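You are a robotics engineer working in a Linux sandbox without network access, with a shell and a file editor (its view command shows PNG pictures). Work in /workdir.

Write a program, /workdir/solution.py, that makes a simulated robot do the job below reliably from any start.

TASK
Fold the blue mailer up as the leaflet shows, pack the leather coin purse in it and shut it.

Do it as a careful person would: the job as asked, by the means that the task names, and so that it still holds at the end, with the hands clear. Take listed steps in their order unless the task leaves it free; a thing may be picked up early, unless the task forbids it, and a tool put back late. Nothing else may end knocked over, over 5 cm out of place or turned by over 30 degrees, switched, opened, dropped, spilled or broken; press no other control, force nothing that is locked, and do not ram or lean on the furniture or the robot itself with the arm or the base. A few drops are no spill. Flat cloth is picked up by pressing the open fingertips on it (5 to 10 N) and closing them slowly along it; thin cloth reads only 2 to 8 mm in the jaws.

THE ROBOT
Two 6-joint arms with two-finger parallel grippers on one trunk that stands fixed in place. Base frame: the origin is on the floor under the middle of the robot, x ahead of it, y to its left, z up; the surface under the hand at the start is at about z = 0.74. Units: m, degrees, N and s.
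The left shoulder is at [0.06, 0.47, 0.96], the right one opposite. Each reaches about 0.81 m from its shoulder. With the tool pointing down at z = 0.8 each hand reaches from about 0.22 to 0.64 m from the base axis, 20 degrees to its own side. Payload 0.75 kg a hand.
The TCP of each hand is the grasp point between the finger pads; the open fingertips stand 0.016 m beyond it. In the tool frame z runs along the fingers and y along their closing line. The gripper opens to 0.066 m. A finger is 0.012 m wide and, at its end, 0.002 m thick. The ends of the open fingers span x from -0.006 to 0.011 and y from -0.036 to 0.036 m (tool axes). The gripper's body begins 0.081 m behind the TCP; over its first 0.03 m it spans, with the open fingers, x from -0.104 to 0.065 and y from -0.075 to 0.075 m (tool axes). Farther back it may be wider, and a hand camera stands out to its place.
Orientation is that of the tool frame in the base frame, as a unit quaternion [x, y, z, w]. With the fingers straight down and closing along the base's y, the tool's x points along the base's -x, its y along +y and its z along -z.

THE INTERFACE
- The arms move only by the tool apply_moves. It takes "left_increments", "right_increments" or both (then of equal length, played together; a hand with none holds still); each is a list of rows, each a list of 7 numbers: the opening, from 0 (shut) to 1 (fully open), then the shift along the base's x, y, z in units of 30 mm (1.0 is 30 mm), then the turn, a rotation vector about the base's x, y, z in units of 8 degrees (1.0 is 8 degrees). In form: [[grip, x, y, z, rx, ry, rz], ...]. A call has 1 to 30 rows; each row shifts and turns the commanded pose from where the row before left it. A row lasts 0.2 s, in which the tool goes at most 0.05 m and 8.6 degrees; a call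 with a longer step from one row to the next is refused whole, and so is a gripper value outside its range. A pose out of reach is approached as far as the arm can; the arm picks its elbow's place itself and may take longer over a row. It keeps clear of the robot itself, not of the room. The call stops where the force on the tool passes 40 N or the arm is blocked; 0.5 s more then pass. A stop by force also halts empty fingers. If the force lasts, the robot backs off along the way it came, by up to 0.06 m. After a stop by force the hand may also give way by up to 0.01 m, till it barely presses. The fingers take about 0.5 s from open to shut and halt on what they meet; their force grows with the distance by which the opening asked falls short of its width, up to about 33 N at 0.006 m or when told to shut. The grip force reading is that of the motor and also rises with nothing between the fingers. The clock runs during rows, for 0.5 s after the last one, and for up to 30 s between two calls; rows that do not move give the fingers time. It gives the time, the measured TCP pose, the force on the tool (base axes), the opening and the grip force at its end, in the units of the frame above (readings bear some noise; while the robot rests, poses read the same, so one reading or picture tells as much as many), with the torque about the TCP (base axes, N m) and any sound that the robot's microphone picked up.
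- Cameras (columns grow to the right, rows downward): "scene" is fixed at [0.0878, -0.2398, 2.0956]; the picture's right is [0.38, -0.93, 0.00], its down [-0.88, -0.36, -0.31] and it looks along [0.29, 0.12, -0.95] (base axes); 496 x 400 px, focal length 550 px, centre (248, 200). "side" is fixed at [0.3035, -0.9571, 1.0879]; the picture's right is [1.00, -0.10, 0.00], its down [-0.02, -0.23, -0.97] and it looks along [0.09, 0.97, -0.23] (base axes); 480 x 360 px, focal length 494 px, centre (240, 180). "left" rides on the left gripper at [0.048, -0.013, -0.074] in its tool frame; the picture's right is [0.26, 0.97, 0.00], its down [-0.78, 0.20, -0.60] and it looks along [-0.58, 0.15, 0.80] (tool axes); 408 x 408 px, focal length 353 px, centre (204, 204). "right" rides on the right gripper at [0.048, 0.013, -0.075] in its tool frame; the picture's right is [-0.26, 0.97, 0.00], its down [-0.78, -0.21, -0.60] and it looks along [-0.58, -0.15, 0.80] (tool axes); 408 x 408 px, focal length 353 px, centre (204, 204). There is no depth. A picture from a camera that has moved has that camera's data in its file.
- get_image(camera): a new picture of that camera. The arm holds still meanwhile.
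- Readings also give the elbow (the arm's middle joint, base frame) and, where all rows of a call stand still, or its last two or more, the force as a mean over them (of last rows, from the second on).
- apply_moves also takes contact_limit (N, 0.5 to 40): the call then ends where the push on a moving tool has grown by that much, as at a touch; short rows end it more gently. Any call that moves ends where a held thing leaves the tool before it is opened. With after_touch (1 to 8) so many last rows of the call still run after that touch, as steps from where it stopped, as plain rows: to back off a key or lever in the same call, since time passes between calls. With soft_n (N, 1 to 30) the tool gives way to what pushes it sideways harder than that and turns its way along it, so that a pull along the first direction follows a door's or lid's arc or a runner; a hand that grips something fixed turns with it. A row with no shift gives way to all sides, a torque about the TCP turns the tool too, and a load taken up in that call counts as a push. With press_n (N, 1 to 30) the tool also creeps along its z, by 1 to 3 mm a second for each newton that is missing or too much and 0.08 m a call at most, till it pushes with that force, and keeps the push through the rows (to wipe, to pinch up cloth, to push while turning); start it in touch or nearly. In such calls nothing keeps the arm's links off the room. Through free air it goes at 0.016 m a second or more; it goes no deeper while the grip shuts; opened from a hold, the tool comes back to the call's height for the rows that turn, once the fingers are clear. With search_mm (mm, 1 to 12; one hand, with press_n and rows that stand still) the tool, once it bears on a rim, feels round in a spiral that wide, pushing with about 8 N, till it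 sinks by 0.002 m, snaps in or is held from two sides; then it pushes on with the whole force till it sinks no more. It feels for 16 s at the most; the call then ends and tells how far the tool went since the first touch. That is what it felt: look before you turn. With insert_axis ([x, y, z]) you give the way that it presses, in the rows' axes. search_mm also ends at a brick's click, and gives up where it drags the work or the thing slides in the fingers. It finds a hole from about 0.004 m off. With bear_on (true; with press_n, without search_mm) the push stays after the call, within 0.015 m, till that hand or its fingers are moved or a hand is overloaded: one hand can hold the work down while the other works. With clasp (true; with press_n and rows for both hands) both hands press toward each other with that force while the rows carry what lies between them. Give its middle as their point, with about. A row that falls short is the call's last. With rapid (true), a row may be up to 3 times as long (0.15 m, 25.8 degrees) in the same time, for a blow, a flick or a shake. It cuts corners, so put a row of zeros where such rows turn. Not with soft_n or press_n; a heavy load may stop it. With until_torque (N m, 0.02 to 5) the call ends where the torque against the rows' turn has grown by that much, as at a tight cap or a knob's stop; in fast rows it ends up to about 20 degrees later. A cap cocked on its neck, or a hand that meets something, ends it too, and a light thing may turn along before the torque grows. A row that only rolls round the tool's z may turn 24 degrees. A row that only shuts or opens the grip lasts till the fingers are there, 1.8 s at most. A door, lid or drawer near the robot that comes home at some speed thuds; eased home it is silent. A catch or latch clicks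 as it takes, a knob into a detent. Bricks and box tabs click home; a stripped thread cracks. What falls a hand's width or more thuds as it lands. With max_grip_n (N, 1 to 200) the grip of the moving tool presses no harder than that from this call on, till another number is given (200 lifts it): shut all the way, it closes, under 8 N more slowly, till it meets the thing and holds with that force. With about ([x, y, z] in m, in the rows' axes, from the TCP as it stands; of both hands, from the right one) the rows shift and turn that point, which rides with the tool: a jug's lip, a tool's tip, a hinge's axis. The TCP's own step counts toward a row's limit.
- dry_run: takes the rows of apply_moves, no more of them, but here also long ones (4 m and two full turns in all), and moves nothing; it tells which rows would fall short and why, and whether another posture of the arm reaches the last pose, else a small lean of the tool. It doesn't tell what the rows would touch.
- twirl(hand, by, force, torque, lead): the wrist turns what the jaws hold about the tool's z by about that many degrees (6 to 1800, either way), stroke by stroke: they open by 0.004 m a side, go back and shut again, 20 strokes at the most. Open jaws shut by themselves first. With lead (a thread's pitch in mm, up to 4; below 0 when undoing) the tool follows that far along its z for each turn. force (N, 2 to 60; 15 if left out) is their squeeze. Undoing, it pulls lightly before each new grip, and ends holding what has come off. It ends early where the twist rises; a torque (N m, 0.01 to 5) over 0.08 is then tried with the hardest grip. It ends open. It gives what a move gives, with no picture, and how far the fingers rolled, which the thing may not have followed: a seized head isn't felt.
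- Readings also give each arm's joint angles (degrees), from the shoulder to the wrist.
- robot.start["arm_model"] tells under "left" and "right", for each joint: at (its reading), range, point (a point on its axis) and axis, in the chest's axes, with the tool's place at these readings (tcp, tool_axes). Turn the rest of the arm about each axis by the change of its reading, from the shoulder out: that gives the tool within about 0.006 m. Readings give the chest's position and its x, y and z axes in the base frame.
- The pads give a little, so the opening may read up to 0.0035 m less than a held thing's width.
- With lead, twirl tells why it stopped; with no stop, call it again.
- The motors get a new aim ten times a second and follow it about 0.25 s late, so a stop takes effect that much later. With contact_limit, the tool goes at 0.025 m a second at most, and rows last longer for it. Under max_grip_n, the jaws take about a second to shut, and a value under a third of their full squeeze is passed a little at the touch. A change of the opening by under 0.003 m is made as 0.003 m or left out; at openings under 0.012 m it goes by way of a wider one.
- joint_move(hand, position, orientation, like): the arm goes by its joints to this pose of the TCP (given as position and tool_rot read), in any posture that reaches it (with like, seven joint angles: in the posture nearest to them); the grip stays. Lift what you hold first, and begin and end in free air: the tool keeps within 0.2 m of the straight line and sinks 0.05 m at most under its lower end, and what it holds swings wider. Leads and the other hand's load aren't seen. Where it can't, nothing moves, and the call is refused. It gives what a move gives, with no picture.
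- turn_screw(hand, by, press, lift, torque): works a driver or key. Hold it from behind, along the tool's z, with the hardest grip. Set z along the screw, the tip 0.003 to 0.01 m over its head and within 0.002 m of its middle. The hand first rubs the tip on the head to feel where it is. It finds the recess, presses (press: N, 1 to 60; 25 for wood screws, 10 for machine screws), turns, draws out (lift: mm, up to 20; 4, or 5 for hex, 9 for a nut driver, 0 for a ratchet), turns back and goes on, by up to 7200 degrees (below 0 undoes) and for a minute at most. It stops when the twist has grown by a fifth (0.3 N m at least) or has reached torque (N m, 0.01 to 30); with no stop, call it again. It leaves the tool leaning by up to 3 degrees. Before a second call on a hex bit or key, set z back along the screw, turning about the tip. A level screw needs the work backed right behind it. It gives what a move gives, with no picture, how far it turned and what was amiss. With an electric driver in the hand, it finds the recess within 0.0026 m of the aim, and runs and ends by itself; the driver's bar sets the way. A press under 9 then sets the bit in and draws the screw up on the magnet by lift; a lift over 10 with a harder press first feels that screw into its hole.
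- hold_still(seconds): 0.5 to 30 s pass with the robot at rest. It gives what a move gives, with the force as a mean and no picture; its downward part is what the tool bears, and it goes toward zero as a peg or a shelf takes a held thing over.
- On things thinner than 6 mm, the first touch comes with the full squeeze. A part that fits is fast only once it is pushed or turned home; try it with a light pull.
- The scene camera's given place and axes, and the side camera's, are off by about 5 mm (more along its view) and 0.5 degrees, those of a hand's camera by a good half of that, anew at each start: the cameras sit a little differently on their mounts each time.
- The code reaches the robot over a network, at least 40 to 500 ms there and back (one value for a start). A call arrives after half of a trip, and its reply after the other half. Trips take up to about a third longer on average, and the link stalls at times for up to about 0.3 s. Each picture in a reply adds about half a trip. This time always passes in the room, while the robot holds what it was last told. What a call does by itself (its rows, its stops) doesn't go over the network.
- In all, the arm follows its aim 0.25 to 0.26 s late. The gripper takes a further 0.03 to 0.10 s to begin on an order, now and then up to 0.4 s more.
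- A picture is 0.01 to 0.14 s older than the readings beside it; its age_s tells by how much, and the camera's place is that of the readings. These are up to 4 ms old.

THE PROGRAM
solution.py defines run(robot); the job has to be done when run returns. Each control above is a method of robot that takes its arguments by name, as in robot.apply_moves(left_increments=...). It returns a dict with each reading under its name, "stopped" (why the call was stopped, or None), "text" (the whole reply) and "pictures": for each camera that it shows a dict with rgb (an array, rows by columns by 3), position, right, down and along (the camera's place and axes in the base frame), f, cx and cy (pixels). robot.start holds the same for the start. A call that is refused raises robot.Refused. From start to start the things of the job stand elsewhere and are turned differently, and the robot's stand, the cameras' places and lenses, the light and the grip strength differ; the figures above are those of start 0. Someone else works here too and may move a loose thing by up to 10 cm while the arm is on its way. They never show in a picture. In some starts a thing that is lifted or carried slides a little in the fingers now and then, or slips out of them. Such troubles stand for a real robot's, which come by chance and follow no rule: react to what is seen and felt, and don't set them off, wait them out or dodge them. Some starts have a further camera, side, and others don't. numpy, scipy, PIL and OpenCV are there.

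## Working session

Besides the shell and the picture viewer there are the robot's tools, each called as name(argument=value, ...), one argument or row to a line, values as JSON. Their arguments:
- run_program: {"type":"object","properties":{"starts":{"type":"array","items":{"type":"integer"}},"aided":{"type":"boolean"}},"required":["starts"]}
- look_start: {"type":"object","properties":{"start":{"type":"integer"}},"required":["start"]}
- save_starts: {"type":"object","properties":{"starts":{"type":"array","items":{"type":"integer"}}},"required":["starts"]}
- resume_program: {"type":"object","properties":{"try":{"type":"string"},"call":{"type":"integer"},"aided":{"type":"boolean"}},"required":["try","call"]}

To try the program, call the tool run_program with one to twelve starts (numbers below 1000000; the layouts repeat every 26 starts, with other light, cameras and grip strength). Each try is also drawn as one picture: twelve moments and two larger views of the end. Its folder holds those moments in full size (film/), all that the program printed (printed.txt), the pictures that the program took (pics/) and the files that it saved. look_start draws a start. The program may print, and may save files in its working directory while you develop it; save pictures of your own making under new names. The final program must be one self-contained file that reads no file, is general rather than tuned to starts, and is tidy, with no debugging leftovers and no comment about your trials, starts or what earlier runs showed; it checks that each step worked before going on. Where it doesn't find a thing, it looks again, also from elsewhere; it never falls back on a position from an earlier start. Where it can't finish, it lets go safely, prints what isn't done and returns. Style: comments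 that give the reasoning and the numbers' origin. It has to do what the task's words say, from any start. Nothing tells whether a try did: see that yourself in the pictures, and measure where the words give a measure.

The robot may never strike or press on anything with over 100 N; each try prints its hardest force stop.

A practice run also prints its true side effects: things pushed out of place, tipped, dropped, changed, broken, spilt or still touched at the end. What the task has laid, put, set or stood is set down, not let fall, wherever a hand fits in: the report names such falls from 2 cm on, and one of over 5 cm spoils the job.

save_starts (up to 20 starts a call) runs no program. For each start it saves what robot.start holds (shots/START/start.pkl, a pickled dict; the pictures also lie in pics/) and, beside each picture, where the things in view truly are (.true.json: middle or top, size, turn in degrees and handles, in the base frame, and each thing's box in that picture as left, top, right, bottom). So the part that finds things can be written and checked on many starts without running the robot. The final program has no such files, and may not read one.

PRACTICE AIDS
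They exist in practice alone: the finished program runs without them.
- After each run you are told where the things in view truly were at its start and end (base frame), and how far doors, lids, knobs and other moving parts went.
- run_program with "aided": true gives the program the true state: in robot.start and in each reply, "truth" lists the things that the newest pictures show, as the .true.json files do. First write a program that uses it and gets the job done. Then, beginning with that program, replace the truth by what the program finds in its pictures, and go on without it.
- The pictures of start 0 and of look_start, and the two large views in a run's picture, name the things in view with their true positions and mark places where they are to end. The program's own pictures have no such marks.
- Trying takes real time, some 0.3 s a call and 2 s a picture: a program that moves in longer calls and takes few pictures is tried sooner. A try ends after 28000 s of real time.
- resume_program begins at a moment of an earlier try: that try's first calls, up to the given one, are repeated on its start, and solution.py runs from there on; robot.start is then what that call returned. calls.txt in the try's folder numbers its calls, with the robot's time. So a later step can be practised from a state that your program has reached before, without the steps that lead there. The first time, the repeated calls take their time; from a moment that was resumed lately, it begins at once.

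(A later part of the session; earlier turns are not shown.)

```bash
cd /workdir && cat src/c_vision.py
```

```text
# ---------------------------------------------------------------- seeing
NAMES = list(PANELS)
# Where a crease can come to rest, by the last word of its name. The table stops most of them at 0, and
# none keeps much over a right angle.
RANGE = {"front": (-3, 92), "back": (-3, 92), "lid": (-60, 93), "tuck": (-30, 92), "wing": (-30, 102), "ear": (-6, 98),
         "outer": (-3, 91), "top": (-6, 96), "inner": (-6, 98)}
FINGERTIP = np.array([(-10.8, 35.4, -13.1), (-0.5, 32.5, 15.3), (9.4, 32.8, 16.0), (13.0, 45.6, -6.2)])   # outline, tool frame
PURSE = block((-50, 50), (-23, 23), (4, 22))     # its bulk without the rounded edges


def rigid(R, t):
    return np.vstack([np.column_stack([R, t]), (0, 0, 0, 1)])


def nudge(change, about):
    """The rigid motion for a shift (mm) and a turn (degrees) about a point."""
    R = turn(np.radians(change[3:]))
    return rigid(R, change[:3] + about - R @ about)


class View:
    """A picture and where it was taken from."""

    def __init__(self, picture, correction):
        R = Rotation.from_matrix(np.column_stack([picture[k] for k in ("right", "down", "along")])).as_matrix()
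        self.given = rigid(R, np.array(picture["position"]) * 1000)
        self.place = correction @ self.given
        self.f, self.centre = picture["f"], np.array([picture["cx"], picture["cy"]]) - 0.5
        self.rgb = cv2.GaussianBlur(np.asarray(picture["rgb"], np.float32), (0, 0), 0.6)
        red, green, blue = cv2.split(self.rgb)
        self.blue, self.shade = blue - red, np.log(green + blue + 20)
        tint = self.blue / (blue + red + 20)
        # With the colour cast taken out, the tint is -0.17 on the wood, -0.31 on the purse and 0.34 on the
        # card. The robot is grey: where a pixel is neither card nor wood, nothing is concluded from it.
        wood = (tint < -0.05) & (red > 70)
        self.tint = tint - (np.clip(np.median(tint[wood]) + 0.17, -0.07, 0.07) if wood.mean() > 0.05 else 0)
        self.card = (self.tint > 0.24).astype(np.float32) - (self.tint < -0.085)
        hue = (red - green) / np.maximum(red - blue, 1)      # 0.55 on the purse; yellow is 0.1, red 0.8
        orange = (self.tint < -0.245) & (np.abs(hue - 0.53) < 0.18) & (red > 50)
        self.orange = np.where(orange, 1, -0.5 * np.abs(self.card)).astype(np.float32)
        self.card[orange] = 0

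    def project(self, points):
        local = (points - self.place[:3, 3]) @ self.place[:3, :3]
        return self.centre + self.f * local[..., :2] / np.maximum(local[..., 2:], 1)

    def rays(self, pixels):
        flat = (pixels - self.centre) / self.f
        return flat @ self.place[:3, :2].T + self.place[:3, 2]

    def sample(self, channel, pixels):
        return cv2.remap(channel, pixels.astype(np.float32), None, cv2.INTER_LINEAR)

    def ground(self, channel, xs, ys, z=TABLE):
        """A channel as seen on a level plane: rows run along x, columns along y."""
        return self.sample(channel, self.project(block(ys, xs, [z])[:, [1, 0, 2]].reshape(len(xs), len(ys), 3)))


def paint(image, polygons, value):
    for polygon in polygons:
        cv2.fillPoly(image, [np.round(np.clip(polygon, -2000, 2000) * 16).astype(np.int32)], value, shift=4)
    return image


def locate(view, evidence, shape, near, reach, attitudes, cell):
    """Slide and turn a shape over the table till it covers the most evidence.

    shape(attitude) gives its polygons about its own origin. Returns x, y, attitude and the share that agrees."""
    eye = view.place[:3, 3]
    def cast(polygon):
        points = polygon + (*near, TABLE)
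        return (eye + (points - eye) * ((eye[2] - TABLE) / np.maximum(eye[2] - points[:, 2:], 30)))[:, :2] - near
    shadows = {attitude: [cast(polygon) / cell for polygon in shape(attitude)] for attitude in attitudes}
    corners = np.vstack([polygon for shadow in shadows.values() for polygon in shadow])
    low, high, steps = np.floor(corners.min(0)).astype(int) - 1, np.ceil(corners.max(0)).astype(int) + 2, int(reach / cell)
    seen = view.ground(evidence, *(near[k] + cell * np.arange(low[k] - steps, high[k] + steps) for k in (0, 1)))
    best = (-np.inf,)
    for attitude, shadow in shadows.items():
        template = paint(np.zeros(high - low, np.float32), [(polygon - low)[:, ::-1] for polygon in shadow], 1)
        _, score, _, (column, row) = cv2.minMaxLoc(cv2.matchTemplate(seen, template, cv2.TM_CCORR))
        best = max(best, (score, near[0] + (row - steps) * cell, near[1] + (column - steps) * cell, attitude, score / template.sum()))
    return best[1:]


def mailer_shape(mailer):
    def shape(yaw):
        m = Mailer(0, 0, yaw)
        m.fold = mailer.fold
        return [polygon - TABLE * UP for polygon in m.polygons()]
    return shape


def purse_shape(attitude):
    """attitude: the purse's yaw, and its tilt where one end rests on a wall."""
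    yaw, tilt = attitude
    corners = PURSE @ turn((0, np.radians(tilt), 0)).T @ turn(UP * np.radians(yaw)).T + 52 * abs(sind(tilt)) * UP
    return [corners[list(face)] for face in ((0, 2, 6, 4), (1, 3, 7, 5), (0, 1, 3, 2), (4, 5, 7, 6), (0, 1, 5, 4), (2, 3, 7, 6))]


def make_edges():
    """Points on all outlines: panel number, flat position and the direction out of the panel."""
    rows = []
    for number, panel in enumerate(NAMES):
        corners = np.array(PANELS[panel][3], np.float32)
        sense = np.sign(cv2.contourArea(corners, True))
        for a, b in zip(corners, np.roll(corners, -1, 0)):
            n, (du, dv) = int(np.linalg.norm(b - a) / 4.5), unit(b - a)
            rows += [(number, *(a + (b - a) * (k + 0.5) / n), 0, sense * dv, -sense * du, 0) for k in range(n if n > 1 else 0)]
    rows = np.array(rows)
    return rows[:, 0].astype(int), rows[:, 1:4], rows[:, 4:]


EDGE_PANEL, EDGE_POINT, EDGE_OUT = make_edges()
CHART_CORNER = np.array([-195, -105])
CHART = np.full((704, 780), -1, np.int16)        # which panel lies where on the blank, two cells to a mm
for _number, _panel in enumerate(NAMES):
    paint(CHART, [2 * (np.array(PANELS[_panel][3]) - CHART_CORNER)], _number)


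def ancestors(panel):
    return [panel] + ancestors(PANELS[panel][0]) if panel != "base" else []


def depth_on(number, R, t, eye, rays):
    """How far along each ray a panel is met (infinite for a miss), and which of its faces is seen."""
    origin, rays = (eye - t) @ R, rays @ R
    face = np.sign(origin[2])
    depth = (face - origin[2]) / (rays[:, 2] + 1e-9)
    cells = np.clip(2 * (origin[:2] + depth[:, None] * rays[:, :2] - CHART_CORNER) + 0.5, 0, (779, 703)).astype(int)
    return np.where((CHART[cells[:, 1], cells[:, 0]] == number) & (depth > 0), depth, np.inf), face


class Outline:
    """The mailer's edges as one view should show them."""

    def __init__(self, mailer, view):
        Rs, ts = (np.array(part) for part in zip(*mailer.frames().values()))
        eye = view.place[:3, 3]
        face = np.sign(((eye - ts) * Rs[:, :, 2]).sum(1))
        def first_hit(rays):
            depth = np.array([depth_on(number, R, t, eye, rays)[0] for number, (R, t) in enumerate(zip(Rs, ts))])
            return depth.argmin(0), depth.min(0)
        R = Rs[EDGE_PANEL]
        points = np.einsum("nij,nj->ni", R, EDGE_POINT + face[EDGE_PANEL, None] * UP) + ts[EDGE_PANEL]
        outward = np.einsum("nij,nj->ni", R, EDGE_OUT)
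        pixels = view.project(points)
        normals = (view.project(points + np.cross(outward, R[:, :, 2])) - pixels)[:, ::-1] * (1, -1)
        normals *= np.sign(((view.project(points + outward) - pixels) * normals).sum(1, keepdims=True))
        normals /= np.linalg.norm(normals, axis=1, keepdims=True) + 1e-9
        depth = (points - eye) @ view.place[:3, 2]
        keep = (first_hit(view.rays(pixels))[1] > depth - 3) & (np.abs(pixels - view.centre) < view.centre - 4).all(1)
        points, pixels, normals, depth, self.panel = (a[keep] for a in (points, pixels, normals, depth, EDGE_PANEL))
        (inner, inner_depth), (outer, outer_depth), (_, far_depth) = (first_hit(view.rays(pixels + k * normals)) for k in (-2.5, 2.5, 5))
        self.rim = np.isfinite(inner_depth) & np.isinf(outer_depth) & np.isinf(far_depth)
        angled = (Rs[inner, :, 2] * Rs[outer, :, 2]).sum(1) * face[inner] * face[outer] < cosd(30)
        self.seam = np.isfinite(inner_depth + outer_depth) & (angled | (outer_depth > depth + 15))
        self.view, self.points, self.pixels, self.normals, self.depth = view, points, pixels, normals, depth

    def measure(self, reach):
        """How many pixels outward of each point the picture shows an edge (NaN for none), and how strong."""
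        view, steps = self.view, np.arange(-reach - 3, reach + 3.1, 0.5)
        lines = self.pixels[:, None] + steps[:, None] * self.normals[:, None]
        card, blue, shade = (view.sample(channel, lines) for channel in (view.card, view.blue, view.shade))
        fall = np.maximum(blue[:, :-2] - blue[:, 2:], 0) / 25
        step = np.abs(shade[:, :-2] - shade[:, 2:]) / 0.06
        slope = np.where(self.rim[:, None], fall, step)
        expected = (card[:, :-12] > 0.5) & np.where(self.rim[:, None], card[:, 12:] < -0.5, self.seam[:, None] & (card[:, 12:] > 0.5))
        score = np.minimum(slope[:, 5:-5], 3) * expected * (1 - 0.4 * np.abs(steps[6:-6]) / reach) + 0.01 * slope[:, 5:-5] * expected
        around = score.argmax(1)[:, None] + np.arange(1, 10)
        weights = np.take_along_axis(slope, around, 1) ** 2 + 1e-9
        offset = (weights * steps[around + 1]).sum(1) / weights.sum(1)
        strength = score.max(1)
        return np.where(strength > 0.45, offset, np.nan), strength

    def sensitivity(self):
        """Pixels outward per mm that a point moves in the room."""
        view = self.view
        across = self.normals @ view.place[:3, :2].T * view.f
        return (across - ((self.pixels - view.centre) * self.normals).sum(1)[:, None] * view.place[:3, 2]) / self.depth[:, None]


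def fit(mailer, views, doubts, view_doubt, reaches, pose_doubt=(10, 10, 4)):
    """Move the mailer, its creases and, a little, each view till the edges agree (Gauss-Newton).

    doubts: the standard deviation of each crease's angle beforehand; view_doubt: that of a view, as mm
    and degrees about the mailer. Returns the information matrix and each view's count of edges that fit."""
    hinges, n = list(doubts), 3 + len(doubts)
    prior = np.r_[pose_doubt, list(doubts.values()), np.tile(np.repeat(view_doubt, 3), len(views))] ** -2.0
    swings = np.array([[hinge in ancestors(panel) for hinge in hinges] for panel in NAMES])
    total = np.zeros(len(prior))
    for reach in reaches:
        frames, middle = mailer.frames(), mailer.at(0, 0, 0)
        rows, offsets, spreads, owner = [], [], [], []
        for k, view in enumerate(views):
            outline = Outline(mailer, view)
            if not len(outline.points):
                continue
            offset, _ = outline.measure(reach)
            g = outline.sensitivity()
            moment = np.radians(np.cross(outline.points - middle, g))
            J = np.zeros((len(g), len(prior)))
            J[:, :2], J[:, 2] = g[:, :2], moment[:, 2]
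            for column, hinge in enumerate(hinges):
                (R, t), (_, crease, away, _) = frames[hinge], PANELS[hinge]
                arm = outline.points - (t + R @ (*crease, 0))
                J[:, 3 + column] = swings[outline.panel, column] * np.radians(np.cross(arm, g) @ (R @ (away[1], -away[0], 0)))
            J[:, n + 6 * k:n + 6 * k + 6] = -np.hstack([g, moment])
            found = np.isfinite(offset)
            rows.append(J[found])
            offsets.append(offset[found])
            # Neighbouring points share their errors, so each counts for less than its own noise says.
            spreads.append(np.where(outline.rim, 1.2, 3.0)[found])
            owner.append(np.full(found.sum(), k))
        if not rows:
            return np.diag(prior), np.zeros(len(views), int)
        J, offset, spread, owner = np.vstack(rows), *map(np.concatenate, (offsets, spreads, owner))
        change, scale = np.zeros(len(prior)), max(0.7, reach / 4)
        for width in (3, 1.5, 1, 1):
            weight = 1 / (1 + ((offset - J @ change) / (width * scale)) ** 2) / spread ** 2
            information = J.T @ (J * weight[:, None]) + np.diag(prior)
            change = np.linalg.solve(information, J.T @ (weight * offset) - prior * total)
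        total += change
        mailer.x, mailer.y, mailer.yaw = np.array([mailer.x, mailer.y, mailer.yaw]) + change[:3]
        for hinge, by in zip(hinges, change[3:]):
            mailer.fold[hinge] += by
        for k, view in enumerate(views):
            view.place = nudge(change[n + 6 * k:n + 6 * k + 6], middle) @ view.place
    return information, np.bincount(owner[np.abs(offset - J @ change) < 1], minlength=len(views))


def possible(hinge, angle):
    return np.clip(angle, *RANGE[hinge.split()[-1]])


class Patches:
    """Scores guesses of the mailer by areas: card should show where it is, wood where it is not, and
    each face should be evenly lit. Unlike edges, this also tells far guesses apart."""

    def __init__(self, mailer, views):
        self.views, self.known = [], {}
        for view in views:
            middle = mailer.at(0, 40, 30)
            scale = view.f / np.linalg.norm(middle - view.place[:3, 3])
            steps = np.arange(-260, 260, 4.0) * scale
            pixels = (view.project(middle) + block(steps, steps, [0])[:, :2])[None]
            card, shade = (view.sample(channel, pixels)[0] for channel in (view.card, view.shade))
            sure = np.abs(card) > 0.9
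            self.views.append((view.place[:3, 3], view.rays(pixels[0, sure]), card[sure] > 0, shade[sure]))

    def cost(self, mailer):
        frames, total = mailer.frames(), 0
        for k, (eye, rays, card, shade) in enumerate(self.views):
            nearest, owner = np.full(len(rays), np.inf), np.zeros(len(rays), int)
            for number, (R, t) in enumerate(frames.values()):
                key = (k, number, R.round(4).tobytes(), t.round(2).tobytes())
                    depth = depth_on(number, R, t, eye, rays)[0]
                    hits = np.flatnonzero(np.isfinite(depth))
                    self.known[key] = hits, depth[hits]
                hits, depth = self.known[key]
                front = depth < nearest[hits]
                nearest[hits[front]], owner[hits[front]] = depth[front], number
            covered = np.isfinite(nearest)
            owner, shade = owner[covered & card], shade[covered & card]
            mean = np.bincount(owner, shade) / np.maximum(np.bincount(owner), 1)
            total += (covered != card).sum() + 0.6 * np.minimum(((shade - mean[owner]) / 0.2) ** 2, 1).sum()
        return total

    def search(self, mailer, hinges):
        """Try each of these creases all through its range, alone and against the next one out."""
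        expected = dict(mailer.fold)
        def cost(folds):
            mailer.fold = folds
            return self.cost(mailer) + 0.5 * sum(abs(folds[h] - expected[h]) for h in hinges)
        moves = [{h: 1} for h in hinges] + [{a: 1, b: -1} for a in hinges for b in hinges if a in ancestors(b)[1:]]
        best = dict(expected)
        for steps in (np.arange(-120, 121, 6), np.arange(-100, 101, 4), np.arange(-6, 7, 2)):
            for move in moves:
                guesses = [{**best, **{h: best[h] + sense * step for h, sense in move.items()}} for step in steps]
                best = min([best] + [g for g in guesses if all(g[h] == possible(h, g[h]) for h in move)], key=cost)
        mailer.fold = best


def track(mailer, views, loose):
    """The mailer as the views show it. loose: the creases that may be far from what is expected."""
    loose = sorted(({"back", "lid"} | set(loose)) - mailer.firm)     # these two stand tall and are easily brushed
    expected, mailer, patches = mailer, mailer.copy(), Patches(mailer, views)
    patches.search(mailer, loose)
    # It may also have been moved as a whole; that is believed only if it explains the pictures clearly better.
    for moved in (expected.copy(), mailer.copy()):
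        moved.x, moved.y, moved.yaw, _ = locate(views[0], views[0].card, mailer_shape(moved), np.array([moved.x, moved.y]), 140,
                                                moved.yaw + np.arange(-48, 49, 3), 3)
        if np.hypot(moved.x - expected.x, moved.y - expected.y) + abs(moved.yaw - expected.yaw) > 6:
            patches.search(moved, loose)
            if patches.cost(moved) < 0.85 * patches.cost(mailer):
                mailer = moved
    doubts = {hinge: 8.0 if hinge in loose else 2.0 for hinge in mailer.fold if hinge not in mailer.firm}
    _, counts = fit(mailer, views, doubts, (0.8, 0.2), (8, 5, 3, 2))
    return mailer, counts.sum()


def leaflet_foot(view):
    """Points along the near edge of the white leaflet, if one stands on the table."""
    xs, ys = np.arange(380, 900, 5.0), np.arange(-450, 451, 5.0)
    white = (np.abs(view.tint - 0.03) < 0.1) & (view.rgb[..., 2] > 1.12 * np.median(view.rgb[view.card < 0][:, 2]))
    white = cv2.morphologyEx((view.ground(white.astype(np.float32), xs, ys) > 0.5).astype(np.uint8), cv2.MORPH_CLOSE, np.ones((3, 3)))
    _, labels, stats, _ = cv2.connectedComponentsWithStats(white)
    large = np.flatnonzero(stats[1:, cv2.CC_STAT_AREA] > 300) + 1
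    white = np.isin(labels, large)
    return np.array([(xs[column.argmax()], y, TABLE) for column, y in zip(white.T, ys) if column.any()]).reshape(-1, 3)


def register(mailer, view, reach=60):
    """Correct a view by the flat blank in it. Returns the information on its place, or None."""
    here = np.array([mailer.x, mailer.y])
    x, y, yaw, _ = locate(view, view.card, mailer_shape(mailer), here, reach, mailer.yaw + np.arange(-10, 11, 2), 3)
    view.place = nudge(np.r_[here - (x, y), 0, 0, 0, mailer.yaw - yaw], np.array([x, y, TABLE])) @ view.place
    information, count = fit(mailer, [view], {}, (12, 3), (14, 10, 7, 5, 3, 2), (1e-3,) * 3)
    return information[3:, 3:] if count[0] >= 60 else None


def camera_shift(arm, shots):
    """How far a hand's camera sits from its given place, going by the dark, open fingertips in its
    pictures. shots: (joint readings, view); in their mean the background is even."""
    tools = [rigid(R, p - R @ TIP) for p, R in (arm.forward(q) for q, _ in shots)]
    view = copy(shots[0][1])
    view.place = np.mean([np.linalg.inv(tool) @ v.given for tool, (_, v) in zip(tools, shots)], axis=0)
    shade = np.mean([np.exp(v.shade) for _, v in shots], axis=0)
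    points = np.vstack([np.linspace(a, b, 12)[2:-2] for a, b in zip(FINGERTIP, FINGERTIP[1:])])
    along = np.repeat(np.diff(FINGERTIP, axis=0), 8, axis=0)
    outward = np.cross(along, points - view.place[:3, 3] * (1, 0, 1))
    outward /= np.linalg.norm(outward, axis=1, keepdims=True)
    points, outward = (np.vstack([a, a * (1, -1, 1)]) for a in (points, outward))
    best = np.zeros(3)
    for step, width in ((1.5, 1.2), (0.5, 0.5), (0.15, 0.25)):
        shifts = best + step * block(*[np.arange(-7, 8)] * 3)
        outside, inside = (view.sample(shade, view.project(points + side * outward - shifts[:, None])) for side in (width, -width))
        best = shifts[(outside - inside).sum(1).argmax()]
    return best


def hand_correction(arm, q, offset, mount):
    """From where a hand's camera is read to be to where it is."""
    (p0, R0), (p1, R1) = arm.forward(q), arm.forward(q + offset)
    return rigid(R1, p1) @ nudge(mount, CAMERA[arm.name] - TIP) @ np.linalg.inv(rigid(R0, p0))


def adjust(arms, sightings, middle):
    """Find the joints' offsets and the cameras' mounts that make all views of one blank agree.

    sightings: (hand, joint readings, registered view, its information). Returns the motion that takes
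    the blank from where it was assumed to where it is, and by how much each sighting disagrees."""
    spread = np.r_[15, 15, 3, np.tile(np.repeat((2.0, 3.0, 0.3), (6, 3, 3)), 2)]
    # Beyond its own error, each view has that of the joints' play: about 0.6 mm and 0.12 degrees.
    whiten = [np.linalg.inv(np.linalg.cholesky(np.linalg.inv(information) + np.diag(np.repeat((0.6, 0.12), 3) ** 2)))
              for *_, information in sightings]
    shifts = {h: camera_shift(arms[h], [(q, view) for hand, q, view, _ in sightings if hand == h]) for h in HANDS}
    def unpack(x):
        x = x * spread
        return nudge(np.r_[x[:2], 0, 0, 0, x[2]], middle), {h: (np.radians(v[:6]), v[6:]) for h, v in zip(HANDS, x[3:].reshape(2, 12))}
    def misfits(x):
        blank, parts = unpack(x)
        result = []
        for (hand, q, view, _), W in zip(sightings, whiten):
            T = blank @ view.place @ np.linalg.inv(hand_correction(arms[hand], q, *parts[hand]) @ view.given)
            result.append(W @ np.r_[T[:3, :3] @ middle + T[:3, 3] - middle, np.degrees(rotvec(T[:3, :3]))])
        return np.array(result)
    def residuals(x):
        tips = [mount[:3] + np.cross(np.radians(mount[3:]), TIP - CAMERA[h]) - shifts[h] for h, (_, mount) in unpack(x)[1].items()]
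        return np.r_[(misfits(x) * weights[:, None]).ravel(), np.ravel(tips) / 0.4, x]
    x, weights = np.zeros(len(spread)), np.ones(len(sightings))
    for _ in range(3):
        x = least_squares(residuals, x, method="lm", xtol=1e-3, ftol=1e-3).x
        misfit = np.sqrt((misfits(x) ** 2).mean(1))
        weights = 1 / np.sqrt(1 + (misfit / 2) ** 2)
    blank, parts = unpack(x)
    for hand, (offset, mount) in parts.items():
        arms[hand].offset, arms[hand].mount = offset, mount
    return blank, misfit
```

```bash
cd /workdir && sed -n 1,340p src/e_steps.py
```

```text
# ---------------------------------------------------------------- the job
PARK = np.array([500.0, -340.0])     # where the purse waits: beyond the blank, well within the right arm's reach
ATTEMPTS = 6
PURSE_GRIP = 41.0                    # the soft purse, 50 mm wide, reads 45 in jaws that are told this; empty ones get there


def rest_angle(most):
    """Card springs back: held at an angle for some seconds, a crease keeps about 0.62 of what is over 13 degrees."""
    return 0.62 * (most - 13)


class Job(Bench):
    # -------- holding and moving the mailer
    def held_by(self, hand):
        """Taking hold shifts the mailer by a few mm; if it is much more, the hand has missed."""
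        self.holder = hand
        self.note("hold", hand)
        if self.look() > 14:
            raise Failed("the mailer moved as it was taken hold of")

    def hold(self, hand, u, v, lean, roll=0, force=24):
        """Pin the card to the table with the shut fingertips. Near the robot's plate the hand leans away from it."""
        for towards in (0, -10, -20, -30):
            R = self.tilt(hand, lean, towards, roll)
            if hand_cloud(self.at(hand, u, v, 1), R, 0)[:, 0].min() > PLATE[0]:
                break
        self.go(**{hand: (self.at(hand, u, v, 20), R, 0)})
        self.rig.move(step=4, **{hand: [(self.at(hand, u, v, 1),)]})
        self.arm[hand].push = -force * UP
        self.rig.move(**{hand: [self.arm[hand].goal()]})
        self.held_by(hand)

    def pinch(self, hand, p, R, gap, depth):
        """Slide the open fingers over a flap, along their own length, and shut them."""
        self.go(**{hand: (p - depth * R[:, 2], R, gap)})
        self.rig.move(wait=1, **{hand: [(p, R, gap)]})
        self.rig.move(wait=4, **{hand: [(p, R, 0)]})
        if not 0.6 < self.arm[hand].width < 4:
            raise Failed(f"the {hand} fingers did not shut on the card")

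    def unpinch(self, hand, gap=36, depth=55):
        p, R = self.arm[hand].goal()
        self.rig.move(wait=3, **{hand: [(p, R, 0, np.zeros(3)), (p, R, gap)]})
        self.rig.move(**{hand: [(p - depth * R[:, 2],)]})
        if hand == self.holder:
            self.holder = None

    def hold_front(self, hand, force=12):
        """Hold the box by its front wall and press it to the table."""
        p, R = self.at(hand, 31, -51.2, 29), self.tilt(hand, 46)
        self.pinch(hand, p, R, 36, 55)
        self.rig.move(**{hand: [(p, R, 0, -force * UP)]})
        self.held_by(hand)

    def hold_back(self, hand):
        """Hold the box by the foot of its lid, and draw the back wall upright, which takes 3 N."""
        s, slope = SIDE[hand], self.m.fold["back"] + self.m.fold["lid"]
        def foot(back):
            folds = {"back": back, "lid": slope - back}
            frame = self.m.frame("lid", folds)[0]
            return self.m.at(s * 56, 113, 0, "lid", folds), axes(frame @ (-s * sind(42), -cosd(42), 0), s * frame[:, 0])
        self.pinch(hand, *foot(self.m.fold["back"]), 36, 85)
        forward = -self.m.frame()[0][:, 1]
        self.rig.move(step=2, **{hand: [(*foot(self.m.fold["back"] + 2), 0, forward - 16 * UP), (*foot(89), 0, 2.5 * forward - 16 * UP)]})
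        self.m.fold.update(back=89, lid=slope - 89)
        self.loose |= {"back", "lid"}
        self.held_by(hand)

    def bring(self, x, y):
        """Square the mailer up to the robot at a place where both arms can work on it."""
        for attempt in range(4):
            if np.hypot(self.m.x - x, self.m.y - y) < 20 and abs(self.m.yaw + 90) < 6:
                return
            start = np.array([self.m.x, self.m.y, self.m.yaw])
            way = [Mailer(*pose) for pose in np.linspace(start, (x, y, -90), 6)]
            if all(self.m.fold[h + " outer"] < 12 for h in HANDS):
                self.slide(way)
            else:
                self.tow(way)
            self.m.x, self.m.y, self.m.yaw = x, y, -90
            self.look()
        raise Failed("the mailer would not be moved")

    def slide(self, way):
        """Drag the blank with a fingertip of each hand on it, as far apart as both can reach."""
        spots = [(155, -15), (150, 30), (110, 10), (60, 0)] + ([(100, 160), (50, 130)] if self.m.fold["back"] < 3 else [])
        raised = self.m.cloud()
        raised = raised[raised[:, 2] > TABLE + 30]
        paths = {}
        for hand, arm in self.arm.items():
            for (u, v), lean in product(spots, ((8, 0), (22, 0), (36, 0), (36, 20))):
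                path = [(m.at(SIDE[hand] * u, v, 0), leaning(m.yaw, hand, *lean, 90)) for m in way]
                if clearance(raised, path[0][0] + 12 * UP, path[0][1], 0) > 10 and all(
                        arm.reaches(p, R, 15) and clearance(self.leaflet, p + 30 * UP, R, 0) > 20 for p, R in path):
                    paths[hand] = path
                    break
            else:
                raise Failed(f"the {hand} hand does not reach the blank")
        self.go(**{h: (path[0][0] + 60 * UP, path[0][1], 0) for h, path in paths.items()})
        self.rig.move(**{h: [(path[0][0] + 11 * UP,)] for h, path in paths.items()})
        self.rig.move(step=3, **{h: path[:1] for h, path in paths.items()})
        for hand, path in paths.items():
            self.arm[hand].push = -11 * UP + 4.5 * unit(path[-1][0] - path[0][0])
        self.rig.move(step=10, **paths)
        for hand, arm in self.arm.items():
            self.note("slid", hand)
            arm.push = np.zeros(3)
        self.rig.move(**{h: [arm.goal(), (arm.goal()[0] + 60 * UP,)] for h, arm in self.arm.items()})

    def tow(self, way):
        hand = "left" if self.m.y > 0 else "right"
        self.hold_front(hand, 0)
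        self.rig.move(step=10, **{hand: [(m.at(SIDE[hand] * 31, -51.2, 28), leaning(m.yaw, hand, 46)) for m in way[1:]]})
        self.unpinch(hand)

    # -------- the purse
    def draw_purse(self):
        """Draw a purse that lies too far for an upright hand nearer, with a fingertip on its top."""
        arm, top = self.arm["right"], np.array([*self.purse[:2], TABLE + 22])
        back = unit((arm.points[0] - top) * (1, 1, 0))
        def leant(lean):
            return axes(-sind(lean) * back - cosd(lean) * UP, back)
        lean = next((a for a in range(15, 61, 5) if arm.reaches(top + 40 * UP, leant(a), 10)), None)
        if lean is None or self.at_box(top):
            raise Failed("the purse is out of reach")
        self.go(right=(top + 40 * UP, leant(lean), 0))
        self.rig.move(step=5, right=[(top,), (top, None, 0, -6 * UP)])
        self.rig.move(step=8, right=[(top + 75 * back, leant(lean - 12), 0, 3 * back - 6 * UP)])
        self.note("drawn", "right")
        self.rise("right", (0, 0, 0), (0, 0, 40))

    def take_purse(self):
        """Grip the purse across its width. Returns where the fingertips are."""
        rig, arm = self.rig, self.arm["right"]
        self.find_purse()
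        for attempt in range(6):
            x, y, yaw = self.purse
            p, yaw = np.array([x, y, TABLE + 10]), yaw % 180 - 180
            R, gap = axes(-UP, (cosd(yaw), sind(yaw), 0)), 60 if self.at_box(p) else OPEN
            if not arm.reaches(p + 50 * UP, R):
                self.draw_purse()
                self.find_purse()
                continue
            self.go(right=(p + 50 * UP, R, gap))
            # A last look from right above: the purse may have been moved meanwhile.
            seen = self.spot_purse("right", p, 30)
            if seen is None or np.linalg.norm(seen[:2] - p[:2]) > 15 or abs(sind(seen[2] - yaw)) > 0.15:
                if self.at_box(p):
                    self.look()
                self.find_purse()
                continue
            p += R[:, 1] * ((seen[:2] - p[:2]) @ R[:2, 1])
            rig.move(step=10, right=[(p + 35 * UP,), (p,)])
            rig.move(wait=5, right=[(p, R, PURSE_GRIP)])
            self.note("purse", "right")
            if self.has_purse():
                return p
            rig.move(wait=2, right=[(p, R, gap)])
            rig.move(right=[(p + 60 * UP,)])
            self.find_purse()
        raise Failed("the purse could not be gripped")

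    def has_purse(self):
        return PURSE_GRIP + 2 < self.arm["right"].width < 56

    def carry(self, stops, step=20):
        try:
            self.rig.move(step=step, carrying=True, right=stops)
        except Failed:
            if self.has_purse():
                # Lower it onto whatever is below, so that it does not fall when the hand lets go.
                self.rig.move(step=5, touch=10, right=[((*self.arm["right"].pose()[0][:2], TABLE + 10),)])
            raise
        if not self.has_purse():
            raise Failed("the purse slipped")

    def park_purse(self):
        p = self.take_purse()
        down, R = np.array([*PARK, p[2]]), axes(-UP, (0, -1, 0))
        self.carry([(p + 7 * UP,), (down + 7 * UP, R), (down,)])
        self.rig.move(wait=2, right=[(down, R, OPEN)])
        self.rig.move(right=[(down + 60 * UP,)])
        self.purse = np.array([*PARK, -90])

    def pack(self):
        rig, p = self.rig, self.take_purse()
        if self.update([self.view("scene"), self.view("left")]) > 15:
            raise Failed("the mailer was moved")
        # The hand leans 3 degrees away from the lid and keeps 15 mm forward till it is down between the walls.
        R = turn(np.radians(3) * self.m.frame()[0][:, 0]) @ self.tilt("right", 0)
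        def stop(u, v, z, gap=PURSE_GRIP):
            return self.at("right", u, v, z), R, gap
        if self.at_box(p):
            self.carry([(p + 63 * UP,), stop(0, -15, 73)])
        else:
            # The purse is lifted only beside the box, and only to 14 mm over its walls.
            self.carry([(p + 8 * UP,), stop(185, -15, 18)])
            self.carry([stop(165, -15, 73), stop(0, -15, 73)])
        self.note("over", "right")
        self.carry([stop(0, -8, 60), stop(0, 2, 35), stop(0, 2, 13)], 8)
        self.note("in", "right")
        rig.move(wait=3, right=[stop(0, 2, 13, 55)])
        rig.move(step=8, right=[stop(0, 2, 35, 55), stop(0, -12, 70, 55), stop(60, -20, 100, 55)])
        self.note("out", "right")
        self.purse = np.array([self.m.x, self.m.y, self.m.yaw])

    def packed(self):
        """Whether the purse lies on the box's floor, clear of where the lid's wings come down, 75 mm to each side."""
        for camera in ("scene", "right"):
            seen = self.spot_purse(camera, (self.m.x, self.m.y), 110)
            if seen is not None:
                self.purse = seen
                corners = PURSE @ turn(UP * np.radians(seen[2] - self.m.yaw)).T
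                return (np.abs(corners[:, :2] + self.in_box(seen)) < (73, 53)).all()
        return False

    # -------- front and back walls
    def scoop(self, inward, lean_to, lean, roll, gap):
        """A hand whose outer pad faces inward, tipped up by roll, and where that pad's lowest corner is."""
        along = np.cross(inward, UP)
        R = turn(np.radians(roll) * along)
        along = along * np.sign(along @ self.m.frame()[0] @ (*lean_to, 0))
        R = R @ axes(-sind(lean) * along - cosd(lean) * UP, along)
        return R, 5 * R[:, 0] + (-gap / 2 if gap else 2) * R[:, 1] * np.sign(R[:, 1] @ inward)

    def peel(self, hand, hinge, panel, edge, inward, lean_to, lean, top, bends, release=True):
        """Raise a flap that lies low, by friction: a pad is pressed against its edge with 5 N and takes it up.
        Once the flap is steep it rests against the pad by itself, and the push eases off."""
        rig, arm, m = self.rig, self.arm[hand], self.m
        rest, flat_inward = m.fold[hinge], unit((*inward, 0))
        inward = m.frame()[0] @ flat_inward
        R, corner = self.scoop(inward, lean_to, lean, 5, OPEN)
        height = m.at(*edge, -1, panel)[2] - TABLE
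        outside = m.at(*edge, -1, panel) - 5 * inward - corner
        self.loose |= {hinge, panel, *bends}
        self.go(**{hand: (outside + 25 * UP, R, OPEN)})
        rig.move(step=8, **{hand: [(outside + 8 * UP,)]})
        # The table tells how low the fingertip really is.
        rig.move(step=3, **{hand: [(outside - min(height + 3, 12) * UP,)]})
        sink = (arm.pose()[0] - outside)[2] * UP
        def stop(angle, load, off=0.0):
            folds = {hinge: angle, **{name: m.fold[name] + np.clip(angle - rest, 0, most) for name, most in bends.items()}}
            radial = m.frame(panel, folds)[0] @ flat_inward
            return m.at(*edge, -1, panel, folds) + 1.6 * radial - off * inward + sink - corner, R, OPEN, load * radial
        def load(angle):
            return np.interp(angle, (24, 44), (5, 0))
        # The pad clings to the table, and slides up to the edge only as the push down fades.
        rig.move(**{hand: [(stop(rest, 0)[0], R, OPEN, 6 * inward - (height < 6) * down * UP) for down in (8, 8, 6, 4, 2, 0, 0, -1, -1)]})
        self.note("engaged", hand)
        angles = rest + np.r_[0.5, 1, 2, 3:24:1.5, 24:90:3]
        rig.move(step=8, wait=10 * (top > 40), **{hand: [stop(a, load(a)) for a in (*angles[angles < top], top)]})
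        self.note("peeled", hand)
        if release:
            rig.move(**{hand: [stop(0.8 * top, load(top)), stop(0.6 * top, load(top)), stop(0.45 * top, 0, 8)]})
            self.rise(hand, (0, 0, 25))
            m.fold[hinge] = rest_angle(top) - 3

    def fold(self, hand, hinge, panel, edge, lean_to, lean, top, overlap, gap=OPEN, dwell=0, bends={}, load=0, late_roll=0):
        """Fold a flap whose edge is already off the table, with a pad that reaches under that edge."""
        rig, m = self.rig, self.m
        rest = m.fold[hinge]
        inward = -m.frame()[0] @ (*PANELS[hinge][2], 0)
        overlap = min(overlap, m.at(*edge, -1, panel)[2] - TABLE - 1)
        def stop(angle, off=0.0):
            folds = {hinge: angle, **{name: m.fold[name] + np.clip(angle - rest, 0, most) for name, most in bends.items()}}
            frame = m.frame(panel, folds)[0]
            slope = sum(folds.values())
            roll = np.interp(slope, (50, 80), (20, late_roll))
            R, corner = self.scoop(inward, lean_to, lean, roll, gap)
            down = max(slope, 90 - roll + (0 if gap else np.degrees(np.arctan(0.47 / cosd(lean)))))
            tip = m.at(*edge, -1, panel, folds) + overlap * (cosd(down) * inward - sind(down) * UP)
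            push = 0 if off else load * np.clip((angle - rest) / 12, 0, 1)
            return tip + (0.7 - off) * inward - corner, R, gap, push * unit(frame[:, 2] + 0.5 * cosd(min(slope, 90)) * inward)
        first, R = stop(rest, 7)[:2]
        self.loose |= {hinge, panel, *bends}
        self.go(**{hand: (first - (overlap + 20) * R[:, 2], R, gap)})
        rig.move(step=5, **{hand: [(first,), stop(rest)]})
        self.note("under", hand)
        rig.move(step=12, **{hand: [stop(a) for a in np.arange(rest + 3, top, 4)] + [stop(top)]})
        self.note("folded", hand)
        if dwell:
            rig.robot.hold_still(seconds=dwell)
            self.note("folded", hand)
        back = max(rest, rest_angle(top))
        rig.move(**{hand: [stop(a, 1) for a in np.linspace(top - 5, back, 5)] + [stop(back, 5)]})
        p, R = self.arm[hand].goal()
        rig.move(**{hand: [(p - (overlap + 25) * R[:, 2],)]})
        m.fold[hinge] = back

    def lift_lid(self):
        """Get the far end of the blank off the table, by the left wing."""
        self.hold("right", -40, -6, 42)
        # The first lift only leaves room under the edge for a safer hold in the second.
        for top in (24, 62)[int(self.m.at(-88, 188.9, -1, "left wing")[2] > TABLE + 7):]:
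            self.peel("left", "back", "left wing", (-88, 188.9), (0.315, -0.949), (-1, 0), 30, top, {"lid": 13})
        self.rise("right", (0, 0, 30))

    def back_wall(self):
        self.hold("right", 119, -8, 46)
        self.fold("left", "back", "left wing", (-72, 191.5), (-1, 0), 40, 146, 26, gap=0, dwell=20, bends={"lid": 12}, late_roll=20)
        self.rise("right", (0, 0, 20))

    def crease_front(self):
        """Pin the front wall and tip the rest of the box up by the lid: the wall's edge then stays off the table."""
        rig = self.rig
        self.hold("right", 18, -76, 42, -90)
        self.loose |= {"front", "back", "lid"}
        def on_lid(lid):
            frame = self.m.frame("lid", {"lid": lid})[0]
            return self.m.at(-66, 158, 0, "lid", {"lid": lid}), axes(frame @ (sind(65), -cosd(65), 0), frame[:, 0])
        lid = self.m.fold["lid"]
        self.pinch("left", *on_lid(lid), 40, 70)
        self.note("pinched", "left")
        if lid > 4:
            # A lid that hangs over the box would be in the way of the next folds.
            rig.move(wait=8, left=[on_lid(-0.7 * lid - 14)])
            self.note("straight", "left")
            rig.move(left=[on_lid(0)])
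            self.m.fold["lid"] = 0
        p, R = on_lid(self.m.fold["lid"])
        pivot, axis = self.m.at(0, -51.2, 0), self.m.frame()[0][:, 0]
        def stop(angle):
            tip = turn(np.radians(angle) * axis)
            return pivot + tip @ (p - pivot), tip @ R
        rig.move(step=10, wait=10, left=[stop(a) for a in np.linspace(4, 40, 10)])
        self.note("tipped", "left")
        rig.move(step=10, left=[stop(a) for a in np.linspace(35, 18, 4)])
        self.rise("right", (0, 0, 25), (60, 0, 20))
        rig.move(step=10, left=[stop(a) for a in np.linspace(15, 0, 4)])
        self.unpinch("left", 40, 70)
        self.m.fold["front"] = rest_angle(40)

    def lift_front(self):
        self.hold("right", 20, -11, 42, -90)
        self.fold("left", "front", "front", (-38, -98.6), (-1, 0), 15, 76, 9, gap=40, dwell=3, load=4, late_roll=12)
        self.rise("right", (0, 0, 20))

    def front_wall(self):
```

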